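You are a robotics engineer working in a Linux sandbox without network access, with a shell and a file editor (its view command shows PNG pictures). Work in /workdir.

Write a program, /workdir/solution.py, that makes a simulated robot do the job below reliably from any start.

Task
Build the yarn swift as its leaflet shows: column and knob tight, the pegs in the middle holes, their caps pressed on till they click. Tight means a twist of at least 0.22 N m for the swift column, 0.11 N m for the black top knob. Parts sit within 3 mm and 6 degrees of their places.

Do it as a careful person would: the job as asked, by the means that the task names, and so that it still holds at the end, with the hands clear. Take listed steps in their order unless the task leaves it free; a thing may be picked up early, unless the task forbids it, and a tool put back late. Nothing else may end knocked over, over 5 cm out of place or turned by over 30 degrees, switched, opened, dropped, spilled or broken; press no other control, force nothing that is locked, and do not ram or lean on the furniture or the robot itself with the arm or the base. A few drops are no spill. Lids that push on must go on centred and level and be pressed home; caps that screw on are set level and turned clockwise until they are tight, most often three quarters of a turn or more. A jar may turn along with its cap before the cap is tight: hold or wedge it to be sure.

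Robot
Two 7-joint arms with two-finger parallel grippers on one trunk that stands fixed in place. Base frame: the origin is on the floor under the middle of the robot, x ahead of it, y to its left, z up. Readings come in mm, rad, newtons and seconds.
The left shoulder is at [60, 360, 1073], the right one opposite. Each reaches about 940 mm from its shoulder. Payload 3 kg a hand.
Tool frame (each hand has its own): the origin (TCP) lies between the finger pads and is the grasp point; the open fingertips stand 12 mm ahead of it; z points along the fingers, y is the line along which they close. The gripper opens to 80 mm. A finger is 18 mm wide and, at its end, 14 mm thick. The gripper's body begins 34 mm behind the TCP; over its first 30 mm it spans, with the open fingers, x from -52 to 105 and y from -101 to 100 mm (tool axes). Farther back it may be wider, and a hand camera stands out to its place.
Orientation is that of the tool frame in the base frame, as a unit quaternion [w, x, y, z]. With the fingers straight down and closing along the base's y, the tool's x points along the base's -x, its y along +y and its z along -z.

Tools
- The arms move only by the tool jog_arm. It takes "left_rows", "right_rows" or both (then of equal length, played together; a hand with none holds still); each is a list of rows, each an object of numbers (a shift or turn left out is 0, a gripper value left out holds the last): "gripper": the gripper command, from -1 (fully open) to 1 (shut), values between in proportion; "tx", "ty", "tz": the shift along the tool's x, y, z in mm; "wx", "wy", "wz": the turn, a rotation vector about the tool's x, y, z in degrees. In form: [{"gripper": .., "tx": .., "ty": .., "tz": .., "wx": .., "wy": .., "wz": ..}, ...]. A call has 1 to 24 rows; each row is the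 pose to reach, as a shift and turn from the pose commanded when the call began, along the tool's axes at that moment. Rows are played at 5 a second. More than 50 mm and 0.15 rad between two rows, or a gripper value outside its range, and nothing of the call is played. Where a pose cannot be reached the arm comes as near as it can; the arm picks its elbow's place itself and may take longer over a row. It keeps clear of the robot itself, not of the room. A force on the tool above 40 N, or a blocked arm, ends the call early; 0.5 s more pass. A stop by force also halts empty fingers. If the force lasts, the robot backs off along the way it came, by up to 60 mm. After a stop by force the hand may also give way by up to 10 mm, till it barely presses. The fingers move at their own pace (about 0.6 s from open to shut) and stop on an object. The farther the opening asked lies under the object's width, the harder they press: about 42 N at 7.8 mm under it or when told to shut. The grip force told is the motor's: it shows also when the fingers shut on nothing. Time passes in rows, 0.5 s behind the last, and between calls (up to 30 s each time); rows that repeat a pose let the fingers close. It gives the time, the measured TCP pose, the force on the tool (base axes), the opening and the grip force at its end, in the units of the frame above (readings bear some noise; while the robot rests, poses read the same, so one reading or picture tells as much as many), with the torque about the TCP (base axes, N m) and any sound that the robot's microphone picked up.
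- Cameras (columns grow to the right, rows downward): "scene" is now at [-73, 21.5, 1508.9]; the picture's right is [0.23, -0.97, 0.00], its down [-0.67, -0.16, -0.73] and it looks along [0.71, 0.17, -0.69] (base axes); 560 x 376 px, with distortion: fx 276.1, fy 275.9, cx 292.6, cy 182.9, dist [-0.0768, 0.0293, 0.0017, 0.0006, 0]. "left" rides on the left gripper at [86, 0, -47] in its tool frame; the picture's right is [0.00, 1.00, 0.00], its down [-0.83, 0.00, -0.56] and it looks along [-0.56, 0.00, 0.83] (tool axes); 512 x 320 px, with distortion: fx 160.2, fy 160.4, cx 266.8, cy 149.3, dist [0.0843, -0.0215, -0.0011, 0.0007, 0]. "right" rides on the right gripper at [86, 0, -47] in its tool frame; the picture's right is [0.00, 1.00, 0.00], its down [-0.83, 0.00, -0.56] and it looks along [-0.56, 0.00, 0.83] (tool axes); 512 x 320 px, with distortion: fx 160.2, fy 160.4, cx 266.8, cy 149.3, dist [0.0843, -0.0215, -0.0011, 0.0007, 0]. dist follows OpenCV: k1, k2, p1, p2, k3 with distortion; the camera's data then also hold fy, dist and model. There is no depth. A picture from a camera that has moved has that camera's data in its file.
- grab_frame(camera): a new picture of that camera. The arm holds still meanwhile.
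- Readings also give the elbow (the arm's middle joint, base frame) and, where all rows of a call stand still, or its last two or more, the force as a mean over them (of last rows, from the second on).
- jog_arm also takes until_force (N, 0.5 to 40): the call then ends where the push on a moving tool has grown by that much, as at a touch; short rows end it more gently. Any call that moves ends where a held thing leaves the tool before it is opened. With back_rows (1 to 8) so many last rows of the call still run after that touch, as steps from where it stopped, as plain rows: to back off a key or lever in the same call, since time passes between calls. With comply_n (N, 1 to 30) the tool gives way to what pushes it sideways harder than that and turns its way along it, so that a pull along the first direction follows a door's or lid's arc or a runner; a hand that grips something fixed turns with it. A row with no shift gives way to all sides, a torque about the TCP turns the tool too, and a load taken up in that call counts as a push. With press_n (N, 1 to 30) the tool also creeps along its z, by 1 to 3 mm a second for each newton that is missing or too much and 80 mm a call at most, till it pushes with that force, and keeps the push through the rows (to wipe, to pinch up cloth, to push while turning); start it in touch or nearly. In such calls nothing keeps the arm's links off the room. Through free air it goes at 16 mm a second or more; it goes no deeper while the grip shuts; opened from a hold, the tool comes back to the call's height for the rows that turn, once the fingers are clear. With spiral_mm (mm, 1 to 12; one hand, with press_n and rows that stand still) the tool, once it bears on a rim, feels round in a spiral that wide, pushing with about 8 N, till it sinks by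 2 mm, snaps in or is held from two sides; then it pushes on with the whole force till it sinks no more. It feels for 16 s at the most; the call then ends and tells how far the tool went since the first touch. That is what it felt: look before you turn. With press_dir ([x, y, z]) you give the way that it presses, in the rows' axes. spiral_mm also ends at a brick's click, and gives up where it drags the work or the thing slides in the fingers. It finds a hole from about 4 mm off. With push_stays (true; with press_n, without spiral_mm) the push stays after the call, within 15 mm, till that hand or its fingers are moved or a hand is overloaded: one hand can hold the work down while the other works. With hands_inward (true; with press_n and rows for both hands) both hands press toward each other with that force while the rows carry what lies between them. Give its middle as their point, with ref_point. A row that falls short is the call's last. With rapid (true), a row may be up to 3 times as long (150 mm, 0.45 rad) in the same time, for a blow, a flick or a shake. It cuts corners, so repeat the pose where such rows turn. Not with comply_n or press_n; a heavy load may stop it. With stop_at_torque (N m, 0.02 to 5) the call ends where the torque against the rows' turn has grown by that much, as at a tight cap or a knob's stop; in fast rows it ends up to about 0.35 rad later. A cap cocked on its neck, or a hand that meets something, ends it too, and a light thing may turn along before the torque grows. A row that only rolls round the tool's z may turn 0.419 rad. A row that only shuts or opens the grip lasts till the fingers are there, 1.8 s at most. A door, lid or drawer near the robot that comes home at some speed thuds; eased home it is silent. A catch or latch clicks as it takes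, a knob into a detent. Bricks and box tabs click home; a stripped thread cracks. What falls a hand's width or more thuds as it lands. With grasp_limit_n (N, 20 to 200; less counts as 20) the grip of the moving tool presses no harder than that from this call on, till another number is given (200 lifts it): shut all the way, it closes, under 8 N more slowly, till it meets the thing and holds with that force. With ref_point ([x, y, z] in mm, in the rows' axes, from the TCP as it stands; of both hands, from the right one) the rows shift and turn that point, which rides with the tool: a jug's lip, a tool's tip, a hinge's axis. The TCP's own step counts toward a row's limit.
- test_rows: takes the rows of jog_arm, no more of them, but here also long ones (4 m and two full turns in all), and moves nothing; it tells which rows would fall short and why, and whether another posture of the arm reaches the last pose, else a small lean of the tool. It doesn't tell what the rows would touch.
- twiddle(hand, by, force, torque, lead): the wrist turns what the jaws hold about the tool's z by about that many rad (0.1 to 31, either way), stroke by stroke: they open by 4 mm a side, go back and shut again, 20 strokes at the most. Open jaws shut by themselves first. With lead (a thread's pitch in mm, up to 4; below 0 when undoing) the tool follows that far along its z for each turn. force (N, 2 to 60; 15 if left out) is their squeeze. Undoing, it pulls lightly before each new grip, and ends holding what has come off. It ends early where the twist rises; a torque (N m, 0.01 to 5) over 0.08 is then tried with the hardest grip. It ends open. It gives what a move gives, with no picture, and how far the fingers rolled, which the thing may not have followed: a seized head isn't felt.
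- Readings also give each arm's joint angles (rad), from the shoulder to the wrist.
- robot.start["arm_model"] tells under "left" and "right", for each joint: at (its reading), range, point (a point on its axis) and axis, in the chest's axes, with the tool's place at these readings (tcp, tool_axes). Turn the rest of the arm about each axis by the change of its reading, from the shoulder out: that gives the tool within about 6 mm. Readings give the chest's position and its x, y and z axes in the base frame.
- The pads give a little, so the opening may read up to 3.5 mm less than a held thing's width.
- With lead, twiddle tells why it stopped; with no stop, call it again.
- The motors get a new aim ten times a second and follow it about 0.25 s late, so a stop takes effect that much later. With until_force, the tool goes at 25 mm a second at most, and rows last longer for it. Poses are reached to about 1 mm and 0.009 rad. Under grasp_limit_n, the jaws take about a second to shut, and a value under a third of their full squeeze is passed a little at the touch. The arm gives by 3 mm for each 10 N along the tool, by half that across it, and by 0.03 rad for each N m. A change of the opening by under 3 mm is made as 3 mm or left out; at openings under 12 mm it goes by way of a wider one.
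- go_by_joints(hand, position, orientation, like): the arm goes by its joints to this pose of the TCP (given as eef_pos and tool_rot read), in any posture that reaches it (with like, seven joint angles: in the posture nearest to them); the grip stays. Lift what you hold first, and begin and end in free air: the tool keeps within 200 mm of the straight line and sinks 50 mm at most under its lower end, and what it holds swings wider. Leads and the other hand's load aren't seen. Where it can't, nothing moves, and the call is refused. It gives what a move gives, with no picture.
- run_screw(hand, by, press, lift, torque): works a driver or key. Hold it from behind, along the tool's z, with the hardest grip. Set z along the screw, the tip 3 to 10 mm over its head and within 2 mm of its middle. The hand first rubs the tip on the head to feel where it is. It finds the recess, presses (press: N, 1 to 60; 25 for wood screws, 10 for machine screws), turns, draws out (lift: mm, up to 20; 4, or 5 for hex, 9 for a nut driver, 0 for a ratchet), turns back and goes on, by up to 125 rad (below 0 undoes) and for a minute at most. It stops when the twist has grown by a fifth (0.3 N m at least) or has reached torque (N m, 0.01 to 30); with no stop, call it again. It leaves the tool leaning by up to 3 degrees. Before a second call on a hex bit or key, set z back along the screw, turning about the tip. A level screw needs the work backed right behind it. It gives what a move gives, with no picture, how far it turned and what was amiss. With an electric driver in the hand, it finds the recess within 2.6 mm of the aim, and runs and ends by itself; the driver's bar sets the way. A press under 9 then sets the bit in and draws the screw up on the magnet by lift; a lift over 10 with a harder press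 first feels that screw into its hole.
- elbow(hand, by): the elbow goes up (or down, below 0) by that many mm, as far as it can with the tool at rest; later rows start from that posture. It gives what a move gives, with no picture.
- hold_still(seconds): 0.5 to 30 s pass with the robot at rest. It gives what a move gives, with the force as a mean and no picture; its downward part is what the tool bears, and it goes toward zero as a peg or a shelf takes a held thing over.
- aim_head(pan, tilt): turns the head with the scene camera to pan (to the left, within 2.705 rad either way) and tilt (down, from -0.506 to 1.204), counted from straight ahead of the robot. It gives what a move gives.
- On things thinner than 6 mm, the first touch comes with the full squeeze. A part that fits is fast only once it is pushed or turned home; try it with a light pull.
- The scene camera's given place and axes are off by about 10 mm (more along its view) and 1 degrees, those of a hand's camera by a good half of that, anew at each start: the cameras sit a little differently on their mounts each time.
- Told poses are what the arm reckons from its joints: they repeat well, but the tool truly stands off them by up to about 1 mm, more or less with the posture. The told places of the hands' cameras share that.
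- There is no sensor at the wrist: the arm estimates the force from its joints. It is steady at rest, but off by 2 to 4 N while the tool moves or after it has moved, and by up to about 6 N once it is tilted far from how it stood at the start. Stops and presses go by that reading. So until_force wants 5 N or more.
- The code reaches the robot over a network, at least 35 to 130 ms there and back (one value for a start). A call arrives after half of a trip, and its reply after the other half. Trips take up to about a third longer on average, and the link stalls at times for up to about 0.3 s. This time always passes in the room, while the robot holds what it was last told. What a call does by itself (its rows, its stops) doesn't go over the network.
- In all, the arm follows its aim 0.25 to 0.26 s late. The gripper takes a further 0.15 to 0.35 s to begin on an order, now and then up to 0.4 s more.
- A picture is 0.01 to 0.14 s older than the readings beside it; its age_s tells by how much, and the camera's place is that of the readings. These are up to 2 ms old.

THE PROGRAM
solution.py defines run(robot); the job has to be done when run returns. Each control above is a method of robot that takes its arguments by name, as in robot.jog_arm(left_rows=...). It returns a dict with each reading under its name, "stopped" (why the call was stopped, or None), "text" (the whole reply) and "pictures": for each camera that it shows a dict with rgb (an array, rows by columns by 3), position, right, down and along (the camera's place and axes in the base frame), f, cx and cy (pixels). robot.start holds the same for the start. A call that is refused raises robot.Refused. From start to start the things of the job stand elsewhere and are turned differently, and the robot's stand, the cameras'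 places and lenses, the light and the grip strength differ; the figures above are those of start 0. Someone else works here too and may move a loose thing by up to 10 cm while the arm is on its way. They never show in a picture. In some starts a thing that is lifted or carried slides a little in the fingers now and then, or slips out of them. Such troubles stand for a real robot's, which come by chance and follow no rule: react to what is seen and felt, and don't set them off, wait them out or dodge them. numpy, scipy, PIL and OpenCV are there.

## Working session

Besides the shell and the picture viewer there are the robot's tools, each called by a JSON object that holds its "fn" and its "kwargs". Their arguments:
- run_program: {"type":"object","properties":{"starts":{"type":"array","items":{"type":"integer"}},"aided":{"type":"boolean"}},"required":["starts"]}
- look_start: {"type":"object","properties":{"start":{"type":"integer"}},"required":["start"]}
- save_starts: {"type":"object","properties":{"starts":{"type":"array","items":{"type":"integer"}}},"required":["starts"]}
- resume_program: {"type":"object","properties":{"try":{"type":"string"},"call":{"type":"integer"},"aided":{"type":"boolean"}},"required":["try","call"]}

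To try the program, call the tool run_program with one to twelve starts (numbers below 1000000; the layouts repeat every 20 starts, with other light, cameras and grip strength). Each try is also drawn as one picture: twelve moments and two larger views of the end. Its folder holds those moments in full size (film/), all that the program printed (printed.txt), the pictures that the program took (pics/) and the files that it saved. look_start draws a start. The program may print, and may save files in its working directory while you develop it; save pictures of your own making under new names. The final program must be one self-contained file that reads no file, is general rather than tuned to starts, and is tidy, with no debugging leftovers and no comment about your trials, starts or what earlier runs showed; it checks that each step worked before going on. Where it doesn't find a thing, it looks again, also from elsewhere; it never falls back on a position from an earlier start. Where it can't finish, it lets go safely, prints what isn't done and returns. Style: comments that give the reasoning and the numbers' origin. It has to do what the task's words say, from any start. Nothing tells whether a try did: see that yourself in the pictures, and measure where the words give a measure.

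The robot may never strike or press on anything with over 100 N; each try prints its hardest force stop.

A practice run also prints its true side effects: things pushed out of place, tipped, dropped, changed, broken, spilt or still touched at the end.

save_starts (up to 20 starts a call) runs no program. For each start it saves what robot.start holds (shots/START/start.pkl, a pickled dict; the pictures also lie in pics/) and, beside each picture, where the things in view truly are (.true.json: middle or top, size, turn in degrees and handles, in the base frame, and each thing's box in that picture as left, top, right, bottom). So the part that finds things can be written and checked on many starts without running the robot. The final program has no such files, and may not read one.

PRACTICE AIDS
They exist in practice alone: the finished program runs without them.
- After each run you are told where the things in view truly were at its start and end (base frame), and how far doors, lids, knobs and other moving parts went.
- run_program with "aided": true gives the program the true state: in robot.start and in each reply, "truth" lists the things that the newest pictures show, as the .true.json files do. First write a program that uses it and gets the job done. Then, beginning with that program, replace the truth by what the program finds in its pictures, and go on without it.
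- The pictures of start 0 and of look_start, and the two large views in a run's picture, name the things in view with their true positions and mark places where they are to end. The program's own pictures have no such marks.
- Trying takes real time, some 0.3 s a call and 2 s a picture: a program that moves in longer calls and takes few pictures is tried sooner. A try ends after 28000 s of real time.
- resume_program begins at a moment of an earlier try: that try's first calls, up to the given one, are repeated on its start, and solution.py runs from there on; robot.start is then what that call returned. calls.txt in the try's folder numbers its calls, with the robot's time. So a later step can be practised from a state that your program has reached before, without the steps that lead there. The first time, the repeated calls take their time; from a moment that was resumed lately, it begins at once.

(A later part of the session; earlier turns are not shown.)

```bash
cd /workdir; cat src/d_fit.py src/e_table.py src/f_find.py
```

```text
# ---------------------------------------------------------------------------- fitting shapes

def hidden_by(thing, eye, points, grow):
    """Which points a thing, grown by so much, hides from the eye."""
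    into = inv(thing.pose)
    eye, points = apply(into, eye), apply(into, points)
    hidden = np.zeros(len(points), bool)
    length, width, height = thing.kind.size
    near = segments_hit_box(eye, points, (-length / 2 - grow, -width / 2 - grow, -grow),
                            (length / 2 + grow, width / 2 + grow, height + 12 + grow))
    if near.any():
        for low, high, is_round in thing.kind.shape.solids:
            hidden[near] |= segments_hit_box(eye, points[near], np.subtract(low, grow),
                                             np.add(high, grow), is_round)
    return hidden


def may_hide(scene, eye, thing):
    """The other things that come near enough to the line of sight to hide some of a thing."""
    others = [t for t in scene if t is not thing]
    centres = np.array([t.middle for t in [thing, *others]]) - eye
    radii = np.array([math.hypot(*t.kind.size) / 2 for t in [thing, *others]])
    along = np.clip(centres @ centres[0] / (centres[0] @ centres[0]), 0, 1)
    near = np.linalg.norm(centres - along[:, None] * centres[0], axis=1) < radii + radii[0]
    return itertools.compress(others, near[1:])


class Outline:
    """The edge samples of a thing that should show in a view: where they are in the room and
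    in the picture, and which way is out of the thing there."""

    def __init__(self, view, thing, scene):
        shape, eye, turn = thing.kind.shape, view.camera[:3, 3], thing.pose[:3, :3].T
        sight = unit(apply(inv(thing.pose), eye) - shape.points)
        first, second = dot(sight, shape.first)[:, 0], dot(sight, shape.second)[:, 0]
        index = np.flatnonzero(np.where(shape.marked, first > 0.25, first * second < 0))
        points = apply(thing.pose, shape.points[index])
        out = unit(shape.first + shape.second)[index] @ turn
        uv, keep = view.project(points)
        if keep.any():
            keep &= ~hidden_by(thing, eye, points + 1.3 * out, 0.0)
            for other in may_hide(scene + view.load, eye, thing):
                keep &= ~hidden_by(other, eye, points + 2.2 * out, 0.7)
        index, out = index[keep], out[keep]
        self.view, self.colour = view, thing.kind.colour
        self.points, self.uv = points[keep], uv[keep]
        self.coloured, self.marked = shape.coloured[index], shape.marked[index]
        # How the picture's point moves with the point in the room, in pixels per mm.
        nearby = view.project(self.points[:, None] + np.eye(3) / 4)[0]
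        self.slope = 4 * (nearby - self.uv[:, None]).transpose(0, 2, 1)
        out[self.marked] = shape.second[index][self.marked] @ turn
        along, out = (np.einsum("nij,nj->ni", self.slope, v)
                      for v in (shape.tangents[index] @ turn, out))
        across = unit(along)[:, ::-1] * (1, -1)
        self.normal = across * np.sign(dot(across, out))

    def profiles(self, steps, image=None):
        """The picture along a short line out through each sample."""
        line = self.uv[:, None] + steps[:, None] * self.normal[:, None]
        along = (self.normal[:, ::-1] * (1, -1))[:, None]
        return sum(self.view.sample(line + k * along, image) for k in (-1, 0, 1)) / 3

    def measure(self, reach):
        """How far out of the drawn outline the picture's edge lies, and a weight for that.
        From afar the edge is where the part's colour ends; near by, it is the steepest change."""
        if reach > 3 and self.colour:
            steps = np.arange(-reach - 3, reach + 3.01, 0.5)
            total = np.cumsum(self.profiles(steps, self.view.likeness(self.colour)), 1)
            change = (2 * total[:, 5:-5] - total[:, :-10] - total[:, 10:]).clip(0) / 5
            steps, faint = steps[5:-5] + 0.25, 0.3
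            change *= (self.coloured & ~self.marked)[:, None]
        else:
            steps = np.arange(-reach - 1, reach + 1.01, 0.25)
            profile = self.profiles(steps)
            change = np.linalg.norm(profile[:, 6:] - profile[:, :-6], axis=2)
            steps, faint = steps[3:-3], 6 + 0.12 * profile.mean((1, 2))
        middle = change[:, 1:-1]
        peak = (middle >= change[:, :-2]) & (middle > change[:, 2:])
        best = (middle * peak * np.exp(-0.5 * (steps[1:-1] / (0.8 * reach)) ** 2)).argmax(1)
        rows = np.arange(len(best))
        a, b, c = (change[rows, best + k] for k in range(3))
        between = np.clip((a - c) / (a - 2 * b + c - 1e-6), -2, 2) * (steps[1] - steps[0]) / 2
        return steps[best + 1] + between, peak[rows, best] * b ** 2 / (b ** 2 + faint ** 2)


class Evidence:
    """How well the pictures bear a thing out, from 0 to 1: by edges where it ends and by its
    colour just inside them.  `seen` is how many pixels of its outline they should show."""

    def __init__(self, views, thing, scene):
        edges = colour = self.seen = 0.0
        for view in views:
            outline = Outline(view, thing, scene)
            if len(outline.uv):
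                # Near views count more: they show more pixels of it.
                share = view.lens[0] / np.linalg.norm(outline.points - view.camera[:3, 3], axis=1)
                offset, weight = outline.measure(2)
                inside = outline.profiles(np.array([-1.8]), view.likeness(outline.colour))[:, 0]
                edges += share @ (weight * np.exp(-0.5 * (offset / 0.8) ** 2))
                colour += share @ np.where(outline.coloured, inside, 0.7)
                self.seen += share.sum()
        self.edges, self.colour = edges / (self.seen + 4), colour / (self.seen + 4)
        self.score = self.edges * self.colour

    def denies(self, least=0.27):
        """Glare and shade can spoil the colour, so this goes by the edges alone.  They come to
        0.4 or more where a thing is, and mostly to under 0.25 where it is not."""
        return self.seen > 20 and self.edges < least


def tint(views, thing, scene):
    """How much of a thing's colour shows just inside its outline; a coarser test."""
    inside = [outline.profiles(np.array([-3.0]), outline.view.likeness(outline.colour))[:, 0]
              for outline in (Outline(view, thing, scene) for view in views) if len(outline.uv)]
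    return np.concatenate([[0], *inside]).mean()


def best_fit(views, groups, scene, play, schedules, starts=({},)):
    """Tries several series of reaches, from several starting poses, and keeps the fit that the
    pictures bear out best.  The first try is the likeliest and wins a near tie."""
    known = {thing: thing.pose for thing in itertools.chain(*groups)}
    best, best_merit = None, -1.0
    for start, reaches in itertools.product(starts, schedules):
        put(known | start)
        adjust(views, groups, scene, play, reaches=reaches)
        found = [Evidence(views, thing, scene) for thing in known if thing.present]
        merit = sum(e.score + 0.5 * e.edges for e in found)
        if merit > best_merit:
            best, best_merit = {thing: thing.pose for thing in known}, merit + 0.04 * (best is None)
    put(best)


def put(poses):
    for thing, m in poses.items():
        thing.pose = m


def moved(m, step, frame):
    """A pose after a shift and turn given in some frame."""
    return frame @ pose(step[:3], rot(step[3:])) @ inv(frame) @ m


def levers(outline, frame):
    """Outward motion of the outline's pixels for each shift and turn in a frame."""
    push = np.einsum("ni,nij->nj", outline.normal, outline.slope) @ frame[:3, :3]
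    return np.hstack([push, np.cross(apply(inv(frame), outline.points), push)])


def adjust(views, groups, scene, play, hand=None, reaches=(3, 2, 2, 1.5)):
    """Moves rigid groups of things till their outlines lie on the pictures' edges.  `play` is
    how far each may be off, as three shifts and three turns in its first thing's frame; groups
    may lie within each other.  With a hand, its camera's mount is fitted as well."""
    mount_play = np.array([6, 6, 6, DEG, DEG, DEG]) * (hand is not None)
    # The last unknown is how much blur fattens every outline, in pixels.
    scale = np.concatenate([*np.broadcast_to(play, (len(groups), 6)), mount_play, [0.15]])
    things = [thing for thing in dict.fromkeys(itertools.chain(*groups)) if thing.present]
    total = np.zeros(len(scale))
    for reach in reaches:
        rows, offsets, weights = [np.zeros((0, len(scale)))], [[]], [[]]
        for view, thing in itertools.product(views, things):
            outline = Outline(view, thing, scene)
            if len(outline.uv):
                row = np.ones((len(outline.uv), len(scale)))
                for k, group in enumerate(groups):
                    frame = group[0].pose
                    row[:, 6 * k:6 * k + 6] = levers(outline, frame) if thing in group else 0
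                row[:, -7:-1] = -levers(outline, view.camera) * (view.hand is hand)
                offset, weight = outline.measure(reach)
                rows.append(row * scale)
                offsets.append(offset)
                weights.append(weight)
        rows, offsets, weights = map(np.concatenate, (rows, offsets, weights))
        total[-1], step = 0, np.zeros(len(scale))
        for spread in (reach, reach / 2, reach / 4, reach / 4):
            # Edges scatter by about 0.2 px, but neighbours err alike: 0.5 px allows for that.
            weight = weights / (1 + ((offsets - rows @ step) / spread) ** 2) ** 2 / 0.5 ** 2
            normal = (rows.T * weight) @ rows + np.eye(len(scale))
            step = np.linalg.solve(normal, rows.T @ (weight * offsets) - total)
        total += step
        step *= scale
        for k, group in enumerate(groups):
            frame = group[0].pose
            for thing in group:
                thing.pose = moved(thing.pose, step[6 * k:6 * k + 6], frame)
        if hand is not None:
            hand.mount = moved(hand.mount, step[-7:-1], hand.mount)
            for view in views:
                view.remount()


# ---------------------------------------------------------------------------- finding the bench

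def likeliest_bench(views):
    """A score and the bench's pose.  The pictures are flattened onto the top's plane, where its
    front and side edges and the leaflet's foot form a known figure round a plain grey field
    with some reddish wood in it.  The bench scores over 3, other things less."""
    step, half = 5.0, 900.0
    centre = np.array([700.0, 100.0])
    grid = plane_grid(flat(*centre), (-half, half), (-half, half), step)
    size = grid.shape[0]
    fields, cover = np.zeros((size, size, 6), np.float32), np.zeros((size, size), np.float32)
    for view in views:
        image, valid = view.rectify(grid, cv2.GaussianBlur(np.log(view.rgb + 12), (0, 0), 0.7))
        valid = cv2.erode(valid.astype(np.uint8), np.ones((3, 3))).astype(np.float32)
        gx, gy = (cv2.Sobel(image, cv2.CV_32F, *d).mean(-1) / 8 for d in ((0, 1), (1, 0)))
        # Faint and strong edges count nearly alike: the light varies a great deal.
        power = gx * gx + gy * gy + 0.025 ** 2
        grey = np.exp(-(np.ptp(image, axis=-1) / 0.35) ** 2) * 0.025 ** 2 / power
        red = image[..., 0] - image[..., 1]
        wood = np.clip((red - np.median(red[valid > 0]) - 0.15) / 0.1, 0, 1)
        layers = [(gx * gx - gy * gy) / power, 2 * gx * gy / power,
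                  gx / np.sqrt(power + 0.06 ** 2), gy / np.sqrt(power + 0.06 ** 2), grey, wood]
        fields += np.stack(layers, -1) * valid[..., None]
        cover += valid
    fields /= np.maximum(cover, 1.5)[..., None]

    def mean_over(image, x_range, y_range):
        """For each place of the bench's corner, the mean over a box of the bench's frame."""
        (x0, x1), (y0, y1) = ([int(round(v / step)) for v in r] for r in (x_range, y_range))
        mean = cv2.blur(image, (y1 - y0 + 1, x1 - x0 + 1), anchor=(0, 0),
                        borderType=cv2.BORDER_CONSTANT)
        return np.roll(mean, (-x0, -y0), (0, 1))

    found = []
    for yaw in np.arange(-70, 70.1, 1.5) * DEG:
        c, s = math.cos(yaw), math.sin(yaw)
        middle = size / 2
        warp = np.array([[c, s, middle * (1 - c - s)], [-s, c, middle * (1 - c + s)]])
        f = [cv2.warpAffine(fields[..., k], warp, (size, size), flags=cv2.WARP_INVERSE_MAP
                            | cv2.INTER_LINEAR) for k in range(6)]
        across = f[0] * math.cos(2 * yaw) + f[1] * math.sin(2 * yaw)
        front, side = (cv2.blur(m, (3, 3)) for m in (across, -across))
        foot = cv2.blur(f[2] * c + f[3] * s, (3, 3))
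        score = (mean_over(front, (0, 0), (0, TABLE_WIDTH))
                 + 2 * mean_over(foot, (LEAFLET_X, LEAFLET_X), LEAFLET_Y)
                 + mean_over(side, (0, 450), (0, 0))
                 + mean_over(side, (0, 450), (TABLE_WIDTH, TABLE_WIDTH))
                 + mean_over(f[4], (10, LEAFLET_X - 10), (10, TABLE_WIDTH - 10)))
        # The feet and the rack cover about a tenth of the top's right and middle.
        for y_range in ((60, 250), (250, 480)):
            score += 7 * np.minimum(mean_over(f[5], (60, 300), y_range), 0.07)
        score = score[:-int(TABLE_DEPTH / step), :-int(TABLE_WIDTH / step)]
        i, j = np.unravel_index(score.argmax(), score.shape)
        corner = centre + rot(UP * yaw)[:2, :2] @ (np.array([i, j]) * step - half)
        found.append((float(score[i, j]), flat(*corner, yaw)))
    return max(found, key=lambda item: item[0])


# ---------------------------------------------------------------------------- finding the parts

LYING_FLAT = np.array([6, 6, 0, 0, 0, 4 * DEG])   # the play of a thing on the bench
FROM_AFAR, FROM_NEAR = (8, 5, 3, 2, 1.5), (3, 3, 2, 1.5)    # search reaches of a fit, in pixels
MAP_STEP, MAP_EDGE = 3.0, 30.0


def leaflet_on(frame, lean):
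    return Thing(LEAFLET, frame @ pose((LEAFLET_X + 1, sum(LEAFLET_Y) / 2, 0), rot((0, lean, 0))))


def overlaps(thing, other, depth=3.0):
    """Whether two things would stand in each other by more than that."""
    if abs(thing.place[2] - other.place[2]) > 30:
        return False
    points = apply(inv(other.pose) @ thing.pose, ground(thing.kind, 0, step=6))[:, :2]
    half = np.array(other.kind.size[:2]) / 2 - depth
    if other.kind.is_bar:
        return bool((np.abs(points) < half).all(1).any())
    return bool((np.linalg.norm(points, axis=1) < half[0]).any())


def colour_map(views, bench, colour, levels, known=()):
    """The mean likeness to a colour in the pictures, flattened onto planes at these heights.
    Known things of that colour are left out."""
    total = cover = 0.0
    for level, view in itertools.product(levels, views):
        grid = plane_grid(bench.frame, (-MAP_EDGE, TABLE_DEPTH + 10),
                          (-MAP_EDGE, TABLE_WIDTH + MAP_EDGE), MAP_STEP, level)
        eye = view.camera[:3, 3]
        image, valid = view.rectify(grid, view.likeness(colour))
        valid[valid] = ~hidden_by(bench.leaflet, eye, grid[valid], 2.0)
        for thing in known:
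            if thing.kind.colour == colour:
                lit = valid & (image > 0)
                image[lit] *= ~hidden_by(thing, eye, 2 * grid[lit] - eye, 2.0)
        weight = valid / dot(grid - eye, grid - eye)[..., 0]
        total, cover = total + weight * image, cover + weight
    return (total / (cover + 1e-6)).astype(np.float32)


def patches(mean, bench, length, width, count):
    """Poses on the bench where a colour map shows a patch of that size, the clearest first."""
    span = math.ceil((length / 2 + 12) / MAP_STEP)
    x, y = np.mgrid[-span:span + 1, -span:span + 1] * MAP_STEP
    yaws = np.arange(0, 180, 3) * DEG if length > width else [0.0]
    scores = []
    for yaw in yaws:
        c, s = math.cos(yaw), math.sin(yaw)
        beyond = (np.maximum(np.abs(c * x + s * y) - length / 2, np.abs(c * y - s * x) - width / 2)
                  if length > width else np.hypot(x, y) - width / 2)
        inner, outer = beyond < -1, (beyond > 2) & (beyond < 11)
        scores.append(cv2.filter2D(mean, -1, inner / inner.sum() - outer / outer.sum()))
    score, yaw = np.max(scores, 0), np.take(yaws, np.argmax(scores, 0))
    score[:, int((TABLE_WIDTH + 12 + MAP_EDGE) / MAP_STEP):] = 0    # the neighbour's table
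    peaks = np.argwhere((score == cv2.dilate(score, np.ones((9, 9)))) & (score > 0.04))
    return [bench.frame @ flat(*(MAP_STEP * np.array(peak) - MAP_EDGE), yaw[peak], 0)
            for peak in sorted(map(tuple, peaks), key=lambda peak: -score[peak])[:count]]


def guesses(views, bench, kind, count):
    """Places where a standing part's colour shows in its size and form."""
    levels = {COLUMN: (8, 22, 36), PEG: (35, 55, 75)}.get(kind, [0.8 * kind.size[2]])
    found = []
    for m in patches(colour_map(views, bench, kind.colour, levels), bench, *kind.size[:2], 200):
        guess = Thing(kind, m)
        if len(found) < count and not any(overlaps(guess, other, 6.0) for other in found):
            found.append(guess)
    return found


def nearest_views(views, thing, count=5):
    shown = [view for view in views if view.project(thing.place[None])[1][0]]
    return sorted(shown, key=lambda view: math.dist(view.camera[:3, 3], thing.place))[:count]


def find(views, bench, kinds, scene):
    """Looks for one part of each listed kind that stands free on the bench.  All guesses are
    fitted and compete, so that a place goes to the kind that explains it best."""
    rated = []
    for kind in dict.fromkeys(kinds):
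        for thing in guesses(views, bench, kind, kinds.count(kind) + (3 if kind.is_bar else 7)):
            if not any(overlaps(thing, other, 6.0) for other in scene):
                near = nearest_views(views, thing)
                adjust(near, [[thing]], scene, LYING_FLAT, reaches=FROM_AFAR)
                rated.append((Evidence(near, thing, scene), thing))
    found, wanted = [], list(kinds)
    for evidence, thing in sorted(rated, key=lambda item: -item[0].score):
        free = not any(overlaps(thing, other) for other in scene + found)
        if thing.kind in wanted and evidence.score > 0.25 and evidence.seen > 8 and free:
            wanted.remove(thing.kind)
            found.append(thing)
    return found


def find_rack(views, bench, scene):
    """The rack with its four pegs, or nothing.  The pegs hide much of it, so it is found by
    them: any two neighbours in the row leave three ways to place it."""
    tips = guesses(views, bench, PEG, 14)
    rated = []
    for a, b in itertools.combinations(tips, 2):
        step = b.place - a.place
        if abs(np.linalg.norm(step) - RACK_PITCH) < 7:
            for middle in (a.place + k * step for k in (-0.5, 0.5, 1.5)):
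                rack = Thing(RACK, flat(*middle[:2], math.atan2(step[1], step[0])))
                pegs = [Thing(PEG, rack.pose @ pose((x, 0, 6))) for x in RACK_HOLES]
                votes = sum(min(apart(peg.pose, tip.pose) for tip in tips) < 9 for peg in pegs)
                if (not any(overlaps(rack, other) for other in scene)
                        and all(apart(rack.pose, group[0].pose) > 9 for _, group in rated)):
                    rated.append((votes, [rack, *pegs]))
    best, best_score = [], 0.25
    for _, group in sorted(rated, key=lambda item: -item[0])[:4]:
        near = nearest_views(views, group[0], 7)
        adjust(near, [group], scene + group, LYING_FLAT, reaches=FROM_AFAR)
        score = min(Evidence(near, thing, scene + group).score for thing in group[1:])
        if score > best_score:
            best, best_score = group, score
    return best


def level_frame(thing, height):
    """A level frame on the point of a thing's axis at that height."""
    return flat(*apply(thing.pose, (0, 0, height))[:2], yaw_of(thing.pose), thing.place[2])


def nudge(views, thing, scene, play=LYING_FLAT, schedules=(FROM_NEAR,)):
    """Fits a thing that can only have shifted and turned on what it lies on."""
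    pivot = Thing(thing.kind, level_frame(thing, thing.kind.size[2] / 2), False)
    best_fit(views, [[pivot, thing]], scene, play, schedules)


def resting(kind, lean):
    """Pose of a part that leans so far, with its middle over the origin and touching the floor."""
    m = pose(rotation=rot((0, lean, 0)))
    middle, lowest = Thing(kind, m).middle, apply(m, kind.shape.points)[:, 2].min()
    return shifted(m, (-middle[0], 0, -lowest * (lean != 0)))


def fallen_guesses(views, bench, kind, scene):
    """Poses in which a dropped part may lie: on the bench, on a bar or on the swift's arms."""
    length, width, height = kind.size
    found = []
    for floor, count in ((0, 4), (22, 2), (88, 2)):
        def places(level, *size):
            mean = colour_map(views, bench, kind.colour, [floor + level], scene)
            return [raised(m, floor) for m in patches(mean, bench, *size, count)]

        if kind is PEG:
            found += [m @ flat(0, 0, yaw, 0) @ resting(kind, math.pi / 2)
                      for m in places(10, height, width) for yaw in (0, math.pi)]
            found += places(40, width, width)[:2 * (floor == 0)]
            continue
        for m in places(min(0.8 * height, 25), length, width):
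            found.append(m)
            if kind in (CAP, KNOB):
                found.append(m @ resting(kind, math.pi))
            if kind in (CAP, KNOB, COLUMN):
                # The column is found by its wooden end, 20 off its middle.
                side = shifted(resting(kind, math.pi / 2), (20 * (kind is COLUMN), 0, 0))
                found += [m @ flat(0, 0, yaw * DEG, 0) @ side for yaw in range(0, 360, 45)]
    return found


def find_fallen(views, bench, kind, scene, seats):
    """The likeliest pose of a part that may lie anyhow, and the evidence for it.  It may also
    have dropped onto one of its seats."""
    def fit(thing, play, reaches):
        near = nearest_views(views, thing)
        pivot = Thing(kind, flat(*thing.middle[:2], yaw_of(thing.pose), thing.middle[2]), False)
        adjust(near, [[pivot, thing]], scene, play, reaches=reaches)
        twin = any(other.kind is kind and math.dist(other.middle, thing.middle) < 11
                   for other in scene)
        evidence = Evidence(near, thing, scene)
        return (evidence.score + 0.5 * evidence.edges) * (not twin), thing, evidence

    loose = np.array([6, 6, 3, 2 * DEG, 6 * DEG, 4 * DEG if kind.is_bar else 15 * DEG])
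    rated = [fit(Thing(kind, m), loose, FROM_AFAR)
             for m in seats + fallen_guesses(views, bench, kind, scene)]
    rated = [fit(thing, 2 * loose, FROM_AFAR[1:])
             for _, thing, _ in sorted(rated, key=lambda item: -item[0])[:6]]
    return max(rated, key=lambda item: item[0], default=(0, None, None))[1:]


def tidy_pose(thing):
    """Rounds a fitted pose off to the plain way of lying that it is near to, if any."""
    kind, middle, lean, axis = thing.kind, thing.middle, tilt_of(thing.pose), thing.pose[:3, 2]
    yaw = yaw_of(thing.pose) if kind.is_bar else math.atan2(axis[1], axis[0])
    for plain, near in ((0, 2.5 if kind.is_bar else 14), (90, 7), (180, 20)):
        if abs(lean - plain * DEG) < near * DEG:
            lean = plain * DEG
    if lean == 0 or not kind.is_bar:
        m = flat(*middle[:2], yaw) @ resting(kind, lean)
        height = middle[2] - Thing(kind, m).middle[2]
        floor = min((0, 18, 20, 22, 88), key=lambda floor: abs(floor - height))
        thing.pose = raised(m, floor if abs(floor - height) < 3 else height)
```

```bash
cd /workdir; cat src/g_arm.py src/h_room.py
```

```text
# ---------------------------------------------------------------------------- the arms

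DOWN = np.diag([-1.0, 1.0, -1.0])
# From the arm model: shoulder to elbow, elbow to wrist, wrist to the tool's axis, along that
# axis to the TCP, and the angle between the elbow-wrist line and the forearm's own axis.
UPPER_ARM, FOREARM, WRIST_OFFSET, TOOL_LENGTH, FOREARM_KINK = 326.6, 392.8, 88.0, 207.0, 0.211
ROLL_MIDDLE, ROLL_HALF_RANGE = -0.785, 2.862
ROW_TURN, ROW_ROLL = 0.14, 0.40    # just under jog_arm's limits for one row


def tool_pose(position, yaw, tilt=0.0):
    """Fingers down with the camera facing along `yaw`; a positive tilt raises the camera."""
    return pose(position, rot(UP * yaw) @ rot((0, tilt, 0)) @ DOWN)


def yaw_and_lean(m):
    """A tool's orientation as a turn about the vertical and then a lean (rotation vector)."""
    axis = cross(-UP, m[:3, 2])
    lean = unit(axis) * math.atan2(np.linalg.norm(axis), -m[2, 2])
    level = rot(-lean) @ m[:3, :3]
    return math.atan2(-level[1, 0], -level[0, 0]), lean


@dataclass
class Posture:
    wrist: np.ndarray
    elbow: np.ndarray
    wrist_axis: np.ndarray
    slack: np.ndarray    # how far the arm is from being stretched
    bend: np.ndarray
    roll: np.ndarray     # from the middle of the last joint's range

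    def possible(self, slack):
        """Whether the joints keep within their ranges, which for the bend is -0.58 to 3.12."""
        return ((self.slack > slack) & (self.slack < 480) & (self.bend > -0.52) & (self.bend < 2.8)
                & (np.abs(self.roll) < ROLL_HALF_RANGE - 0.2))


class Hand:
    """One arm: what it can reach, its readings and its elementary moves."""

    def __init__(self, robot, name):
        self.robot, self.name = robot, name
        self.side = 1 if name == "left" else -1
        self.shoulder = np.array([60.0, 360.0 * self.side, 1073.0])
        self.mount = NOMINAL_MOUNT.copy()
        self.load = None               # the part that it holds, posed in the tool's frame
        self.mishaps = []              # the tool's poses in moves that went wrong
        self.clicks = 0                # how many it has heard
        self.read(robot.start)
        self.aim = self.pose.copy()    # the commanded pose, from which jog_arm's rows count

    def posture(self, poses):
        """Wrist and elbow places, the wrist's axis, its bend and the last joint's roll, with
        the elbow up."""
        x, z = poses[..., :3, 0], poses[..., :3, 2]
        flange = poses[..., :3, 3] - TOOL_LENGTH * z - self.shoulder
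        offset = in_plane = unit(cross(z, cross(UP, unit(flange * (1, 1, 0)))))
        for _ in range(3):
            wrist = flange - WRIST_OFFSET * offset
            span, along = np.linalg.norm(wrist, axis=-1, keepdims=True), unit(wrist)
            up = unit(UP - along[..., 2:] * along)
            angle = np.arccos(np.clip((FOREARM ** 2 + span ** 2 - UPPER_ARM ** 2)
                                      / (2 * FOREARM * span), -1, 1))
            axis = np.cos(angle + FOREARM_KINK) * along - np.sin(angle + FOREARM_KINK) * up
            across = axis - dot(axis, z) * z
            sign = np.where(dot(across, in_plane) < 0, -1, 1)
            offset = unit(sign * across + 0.1 * in_plane)
        elbow = wrist - FOREARM * (np.cos(angle) * along - np.sin(angle) * up)
        bend = sign * np.arccos(np.clip(dot(axis, z), -1, 1))
        roll = self.side * np.arctan2(dot(cross(offset, x), z), -dot(offset, x))
        return Posture(wrist + self.shoulder, elbow + self.shoulder, cross(offset, z),
                       UPPER_ARM + FOREARM - span[..., 0], bend[..., 0],
                       wrap(roll[..., 0] - ROLL_MIDDLE))

    def suits(self, poses):
        """Which poses are fit to be planned: the last joint of a leaning hand winds on as it is
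        lifted, and a pose that went wrong twice is not tried again."""
        good = np.abs(self.posture(raised(poses, 170)).roll) < ROLL_HALF_RANGE - 0.22
        near = [(np.linalg.norm(poses[:, :3, 3] - m[:3, 3], axis=1) < 8)
                & (np.einsum("nij,ij->n", poses[:, :3, :3], m[:3, :3]) > 2.9) for m in self.mishaps]
        return good & (sum(near) < 2)

    def bearing(self, point):
        return math.atan2(point[1] - self.shoulder[1], point[0] - self.shoulder[0])

    def between(self, start, end, step, step_turn=ROW_TURN):
        """Poses along a straight move that eases in and out.  The hand turns the way round
        that its last joint allows."""
        (yaw, lean), (end_yaw, end_lean) = yaw_and_lean(start), yaw_and_lean(end)
        rolls = self.posture(np.array([start, end])).roll
        expected = (self.side * (rolls[1] - rolls[0])
                    + wrap(self.bearing(end[:3, 3]) - self.bearing(start[:3, 3])))
        turn = expected + wrap(end_yaw - yaw - expected)
        shift = end[:3, 3] - start[:3, 3]
        rows = max(np.linalg.norm(shift) / step,
                   math.hypot(turn, np.linalg.norm(end_lean - lean)) / step_turn)
        steps = [1.0] if rows <= 0.5 else [0.5] + [1.0] * math.ceil(rows - 1) + [0.5]
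        return [pose(start[:3, 3] + f * shift,
                     rot(lean + f * (end_lean - lean)) @ rot(UP * (yaw + f * turn)) @ DOWN)
                for f in np.cumsum(steps) / sum(steps)]

    def read(self, reply):
        w, *xyz = reply[self.name + "_tool_rot"]
        self.pose = pose(reply[self.name + "_eef_pos"], Rotation.from_quat([*xyz, w]).as_matrix())
        self.opening = reply[self.name + "_opening"]
        self.force = np.array(reply[self.name + "_ft_force"], float)
        self.twist = reply[self.name + "_wrist_torque"][2]
        self.elbow = np.array(reply[self.name + "_elbow"], float)
        self.stopped, sounds = reply["stopped"], reply["text"].partition("heard:")[2]
        self.clicks += "snap" in sounds or "click" in sounds

    def send(self, rows, **options):
        self.read(self.robot.jog_arm(**{self.name + "_rows": rows}, **options))
        if self.stopped:
            self.aim = self.pose.copy()

    def play(self, poses, width=None, **options):
        """Goes through the poses; False if the robot stopped on the way."""
        while poses:
            # 21 rows keep the turn of one call under half a revolution.
            batch, poses = poses[:21], poses[21:]
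            rows = []
            for step in inv(self.aim) @ np.array(batch):
                values = [*step[:3, 3], *rotvec(step) / DEG]
                rows.append(dict(zip(("tx", "ty", "tz", "wx", "wy", "wz"), map(float, values))))
            if width is not None:
                rows[0]["gripper"] = 1 - width / 40
            self.send(rows, **options)
            if self.stopped:
                return False
            self.aim = batch[-1]
        return True

    def error(self, goal):
        """Distance from a pose, with a degree counted as a millimetre."""
        off = inv(goal) @ self.pose
        return max(np.linalg.norm(off[:3, 3]), np.linalg.norm(rotvec(off)) / DEG)

    def move(self, *goals, step=40.0, width=None, **options):
        """A move through free air by straight legs; raises Trouble if it doesn't get there."""
        poses = []
        for start, end in zip((self.aim, *goals), goals):
            # The arm lags behind its aim; a row's rest at each corner keeps it from cutting across.
            if not np.allclose(start, end, atol=1e-3) or not poses:
                poses += poses[-1:] + self.between(start, end, step)
        for _ in range(3):
            if not self.play(poses, width, **options):
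                raise Trouble(f"the {self.name} hand was stopped: {self.stopped}")
            if self.error(goals[-1]) < 2.0:
                # The arm rests within half a millimetre of its aim, either way, so leaning the
                # reckoned aim toward the readings averages both the scatter and the drift out.
                off = inv(self.aim) @ self.pose
                self.aim = self.aim @ pose(0.3 * off[:3, 3], rot(0.3 * rotvec(off)))
                return
            self.aim = self.pose.copy()
            poses = self.between(self.aim, goals[-1], min(step, 15.0))
            poses.append(poses[-1])
        raise Trouble(f"the {self.name} hand fell short by {self.error(goals[-1]):.0f} mm")

    def glide(self, goal, step, **options):
        """A slow, straight move that may end against something."""
        return self.play(self.between(self.aim, goal, step) + [goal], **options)

    def retreat(self, height):
        """Goes up as well as it can, wherever a trouble has left it."""
        self.glide(drawn_in(self, raised(self.aim, height)), 12)
        if self.error(self.aim) > 2:
            self.aim = self.pose.copy()

    def lag(self):
        """How far the hand is held up over its aim."""
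        return self.pose[2, 3] - self.aim[2, 3]

    def roll(self, angle, advance=0.0, step=ROW_ROLL):
        """Turns about the tool's axis (clockwise from above) and advances along it."""
        count = max(math.ceil(abs(angle) / step), 1)
        self.send([{"wz": angle / DEG * k / count, "tz": advance * k / count}
                   for k in range(1, count + 1)])
        if self.stopped:
            raise Trouble(f"the {self.name} hand was stopped: {self.stopped}")
        self.aim = self.aim @ pose((0, 0, advance), rot(UP * angle))

    def roll_to(self, goal):
        """Goes to an upright pose that differs from the present one mostly by a roll."""
        rolls = self.posture(np.array([self.aim, goal])).roll
        self.roll(self.side * (rolls[0] - rolls[1]))
        self.move(goal, step=5)

    def press(self, force, depth):
        """Sinks by small steps till it pushes that hard or hears a click; False if it sinks by
        more than `depth` instead.  The arm gives 0.3 mm per N or more."""
        free, floor, clicks = self.force[2], self.pose[2, 3] - depth, self.clicks
        for _ in range(20):
            missing = force - (self.force[2] - free)
            if missing < 2 or self.clicks > clicks:
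                return True
            step = np.clip(0.3 * missing, 1, 2.5)
            if self.pose[2, 3] < floor or not self.glide(raised(self.aim, -step), 6):
                break
        return False

    def mean_twist(self, step, count):
        """Rolls on by steps and averages the torque: each move leaves its reading off anew, by
        about 0.1 N m."""
        twists = []
        for _ in range(count):
            self.roll(step)
            twists.append(self.twist)
        return float(np.mean(twists))

    def raise_elbow(self):
        """The arm lets its elbow wander; reach and clearances are reckoned with it up."""
        if math.dist(self.elbow, self.posture(self.pose).elbow) > 55:
            self.read(self.robot.elbow(hand=self.name, by=200))

    def holds(self, kind):
        """The pads give, so a held part reads up to 3.5 mm narrower than it is."""
        return -4 < self.opening - kind.grip_width < 2

    def keeps_load(self):
        """Whether the load is still there, if only by its thinnest end, which is 6 wide."""
        return self.load is not None and 3 < self.opening < self.load.kind.grip_width + 6

    def check_load(self):
        if not self.keeps_load():
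            raise Trouble(f"the {self.load.kind.name} slipped out of the fingers")

    def load_points(self):
        """Points over its load's bottom and top, in the tool's frame."""
        if self.load is None:
            return None
        kind = self.load.kind
        return apply(self.load.pose, np.vstack([ground(kind, 0, z) for z in (0, kind.size[2])]))

    def grip(self, width=0.0, limit=200.0):
        self.send([{"gripper": 1 - width / 40}], grasp_limit_n=limit)

    def look(self):
        return View(self.robot.grab_frame(camera=self.name)["pictures"][self.name], self)


# ---------------------------------------------------------------------------- keeping clear

# Points on the gripper in the tool's frame: palm, its far corners, the plug on one side, and
# the camera with its bracket on the other.  The wrist and forearm are taken as balls.
BODY_POINTS = np.vstack([box_points((-21, -7, 7, 21), np.linspace(-101, 101, 17), (-34,)),
                         box_points((-24, 24), np.linspace(-101, 101, 13), (-70, -105)),
                         box_points((-30, 30), (60, 93), (-145,)),
                         box_points((-53, -38), (-16, 0, 16), (-45, -77)),
                         box_points((36, 52), (-12, 0, 12), (-55,)),
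                         box_points((66, 80, 95, 110), (-15, 0, 15), (-31, -68))])
FINGER_GAP, BODY_GAP, BALL = 1.5, 5.0, 53.0    # the least that is kept; a ball's radius is 50
# The next table holds another kit.  Its nearest tall parts (x, y, radius; up to 115 high) and its
# leaflet, measured in the bench's frame:
NEXT_KIT = ((107, 727, 20), (197, 714, 20), (278, 724, 13))
NEXT_LEAFLET = pose((306, 946, 0), rot((0, 7 * DEG, 0)))
CELL, MAP_X, MAP_Y, DEEP = 2.5, (-250.0, 600.0), (-350.0, 950.0), -80.0


@functools.lru_cache
def finger_points(opening):
    half = opening / 2
    one = np.vstack([box_points((-9, -3, 3, 9), (half, half + 7, half + 14), (12,)),
                     box_points((-10, 0, 10), (half, half + 16), (0, -8)),
                     box_points((-11, 0, 11), (half + 22,), (-16,)),
                     box_points((-11, 0, 11), (half + 27,), (-26,))])
    return np.vstack([one, one * (1, -1, 1)])


class Bench:
    """The bench with what stands fixed round it, as height maps for fingers, body and balls:
    each obstacle is widened by the gap to be kept, plus a margin."""

    def __init__(self, frame, leaflet, margin):
        self.frame, self.leaflet, self.margin = frame, leaflet, margin
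        grid = plane_grid(np.eye(4), MAP_X, MAP_Y, CELL)
        x, y = grid[..., 0], grid[..., 1]
        self.maps = np.zeros((3, *x.shape), np.float32)
        for height, gap in zip(self.maps, np.add((FINGER_GAP, BODY_GAP, BALL), 2 * margin)):
            height[y > TABLE_WIDTH + 20 - gap] = 30
            height[y > TABLE_WIDTH + 85 - gap] = 70
            for post_x, post_y, radius in NEXT_KIT:
                height[np.hypot(x - post_x, y - post_y) < radius + gap] = 120
            for sheet in (inv(frame) @ leaflet.pose, NEXT_LEAFLET):
                local = apply(inv(flat(*sheet[:2, 3], yaw_of(sheet), 0)), grid)
                beside = np.maximum(np.abs(local[..., 1]) - LEAFLET.size[1] / 2, 0)
                back = local[..., 0] + 2 + np.sqrt(np.maximum(gap ** 2 - beside ** 2, 0))
                face = np.minimum(back / math.tan(max(tilt_of(sheet) - DEG, DEG)), 310)
                np.maximum(height, face * (beside < gap), out=height)
            height[x > TABLE_DEPTH + 5 - gap] = 2000    # the wall
        # The gripper's body may hang down in front of the bench.
        self.maps[1][(x < -BODY_GAP - 2 * margin) & (self.maps[1] == 0)] = DEEP
        self.maps[2] += BALL

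    def tight(self):
        return Bench(self.frame, self.leaflet, 0.0)


@functools.lru_cache(maxsize=200)
def relief(kind, pose_bytes, margin):
    """The three height maps of a part at a pose in the bench's frame, and the window of the
    bench's maps that they belong in."""
    pieces, m = [], np.frombuffer(pose_bytes).reshape(4, 4)
    for low, high, is_round in kind.shape.solids:
        corners = apply(m, box_points(*zip(low, high)))
        upright = is_round and tilt_of(m) < 0.2
        outline = corners.mean(0, keepdims=True) if upright else corners
        pieces.append((corners[:, 2].max(), (outline[:, :2] - (MAP_X[0], MAP_Y[0])) / CELL,
                       upright * (high[0] - low[0]) / 2 + margin))
    spread, pad = np.vstack([outline for _, outline, _ in pieces]), (BALL + margin + 20) / CELL
    size = np.diff([MAP_X, MAP_Y])[:, 0] / CELL
    first = np.clip(spread.min(0) - pad, 0, size - 1).astype(int)
    last = np.clip(spread.max(0) + pad, 1, size).astype(int)
    maps = np.full((3, *(last - first)), DEEP, np.float32)
    # A ball's underside is followed in steps.
    rings = (0, 18, 30, 39, 46, 50, BALL)
    ball = [(outer, math.sqrt(BALL ** 2 - inner ** 2)) for inner, outer in zip(rings, rings[1:])]
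    for height, steps in zip(maps, ([(FINGER_GAP, 0)], [(BODY_GAP, 0)], ball)):
        grown = [(top + up, outline, (radius + gap) / CELL)
                 for top, outline, radius in pieces for gap, up in steps]
        for top, outline, radius in sorted(grown, key=lambda piece: piece[0]):
            cells = ((outline - first)[:, ::-1] * 16).astype(np.int32)
            if len(cells) == 1:
                cv2.circle(height, cells[0].tolist(), int(radius * 16), top, -1, shift=4)
            else:
                hull = cv2.convexHull(cells)
                cv2.fillConvexPoly(height, hull, top, shift=4)
                cv2.polylines(height, [hull], True, top, max(round(2 * radius), 1), shift=4)
    return maps, (slice(None), *map(slice, first, last))


class Room:
    """The bench with some things on it.  Nothing is taken to overhang, so whatever is clear at
    a pose is also clear all the way up from it."""

    def __init__(self, bench, things, berth=0.0):
        self.bench, self.things = bench, things
        self.into, self.maps = inv(bench.frame), bench.maps.copy()
        for thing in things:
            maps, window = relief(thing.kind, (self.into @ thing.pose).tobytes(),
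                                  bench.margin + berth)
            np.maximum(self.maps[window], maps, out=self.maps[window])

    def headroom(self, points, layer):
        """Least height of each row of points (in the bench's frame) over what is under them."""
        height = self.maps[layer]
        i, j = ((points[..., k] * (1 / CELL) + (0.5 - low / CELL)).astype(np.int32).clip(0, n - 1)
                for k, low, n in zip((0, 1), (MAP_X[0], MAP_Y[0]), height.shape))
        return (points[..., 2] - height.take(i * height.shape[1] + j)).min(-1)

    def riding(self, poses, points, layer):
        """The same for points that ride on each of some poses."""
        m = (self.into @ poses)[:, :3].astype(np.float32)
        spread = m.reshape(-1, 4) @ np.vstack([points.T, np.ones(len(points))]).astype(np.float32)
        return self.headroom(spread.reshape(-1, 3, len(points)).transpose(0, 2, 1), layer)

    def clear(self, hand, poses, opening, slack=4.0, above=0.0, load=None):
        """Which tool poses a hand can take with that much room left under it and under the
        points of its load."""
        arm = hand.posture(poses)
        good = arm.possible(slack)
        # The wrist's housing and the forearm's bridge stand out to the arm's left.
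        back = unit(arm.elbow - arm.wrist)
        balls = [arm.wrist + a * arm.wrist_axis + b * back
                 for a, b in ((-10, 0), (30, 0), (75, 0), (60, 80), (60, 160), (0, 260))]
        balls += [poses[:, :3, 3] - z * poses[:, :3, 2] for z in (160, 210, 260)]
        good &= self.headroom(apply(self.into, np.stack(balls, 1)), 2) > above
        for points, layer, least in ((finger_points(opening), 0, above),
                                     (BODY_POINTS, 1, above + 5), (load, 1, above)):
            if points is not None and good.any():
                good[good] = self.riding(poses[good], points, layer) > least
        return good

    def usable(self, hand, poses, opening, slack=4.0):
        """Which poses are clear and also fit to be planned."""
        good = self.clear(hand, poses, opening, slack)
        good[good] = hand.suits(poses[good])
        return good

    def best(self, hand, poses, opening, cost=0.0):
        """The usable pose among a round of turns that is farthest from blocked ones, or None."""
        good = self.usable(hand, poses, opening)
        if not good.any():
            return None
        cost = cost + cramped(good, 2) + 0.2 * np.abs(hand.posture(poses).roll)
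        return poses[np.argmin(np.where(good, cost, np.inf))]

    def route(self, hand, goal, opening):
        """Corners of a way for the hand: up, across as low as is clear, and down.  The arm strays
        a little at speed, so whatever stands within 20 mm of the way is passed over.  If the
        leaflet or the arm's reach forbids a straight way, it bends toward the front of the
        bench; so it does, without the margin, to get into a tight corner."""
        start, load = hand.aim, hand.load_points()
        levels = max(min(start[2, 3], goal[2, 3]), TABLE_Z + 50) + np.arange(0, 330, 22)
        front = -self.bench.frame[:3, 0]
        for bench, backs in ((self.bench, (0, 50, 100, 160, 240)), (self.bench.tight, (100, 50))):
            room = Room(bench, self.things, 20.0)
            for back, level in itertools.product(backs, levels):
                ends = [drawn_in(hand, raised(m, max(level - m[2, 3], 0))) for m in (start, goal)]
                bends = [shifted(m, back * front) for m in ends]
                for used in (bends, bends[:1], bends[1:]) if back else [[]]:
                    corners = [ends[0], *used, ends[1]]
                    way = [m for leg in zip(corners, corners[1:])
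                           for m in hand.between(*leg, 12, 0.07)]
                    if room.clear(hand, np.array(ends[:1] + way), opening, 2.0, 18.0, load).all():
                        return corners + [goal]
        raise Trouble(f"no clear way for the {hand.name} hand")


def cramped(good, span):
    """For each pose of a round of turns, how near the blocked ones are."""
    return sum(~np.roll(good, k, -1) / abs(k) for k in range(-span, span + 1) if k)


def drawn_in(hand, m, slack=5.0):
    """The pose, pulled toward the shoulder as far as it takes to reach it."""
    for _ in range(3):
        short = max(slack - hand.posture(m).slack, 0)
        m = shifted(m, -1.05 * short * heading(hand.bearing(m[:3, 3])))
    return m
```

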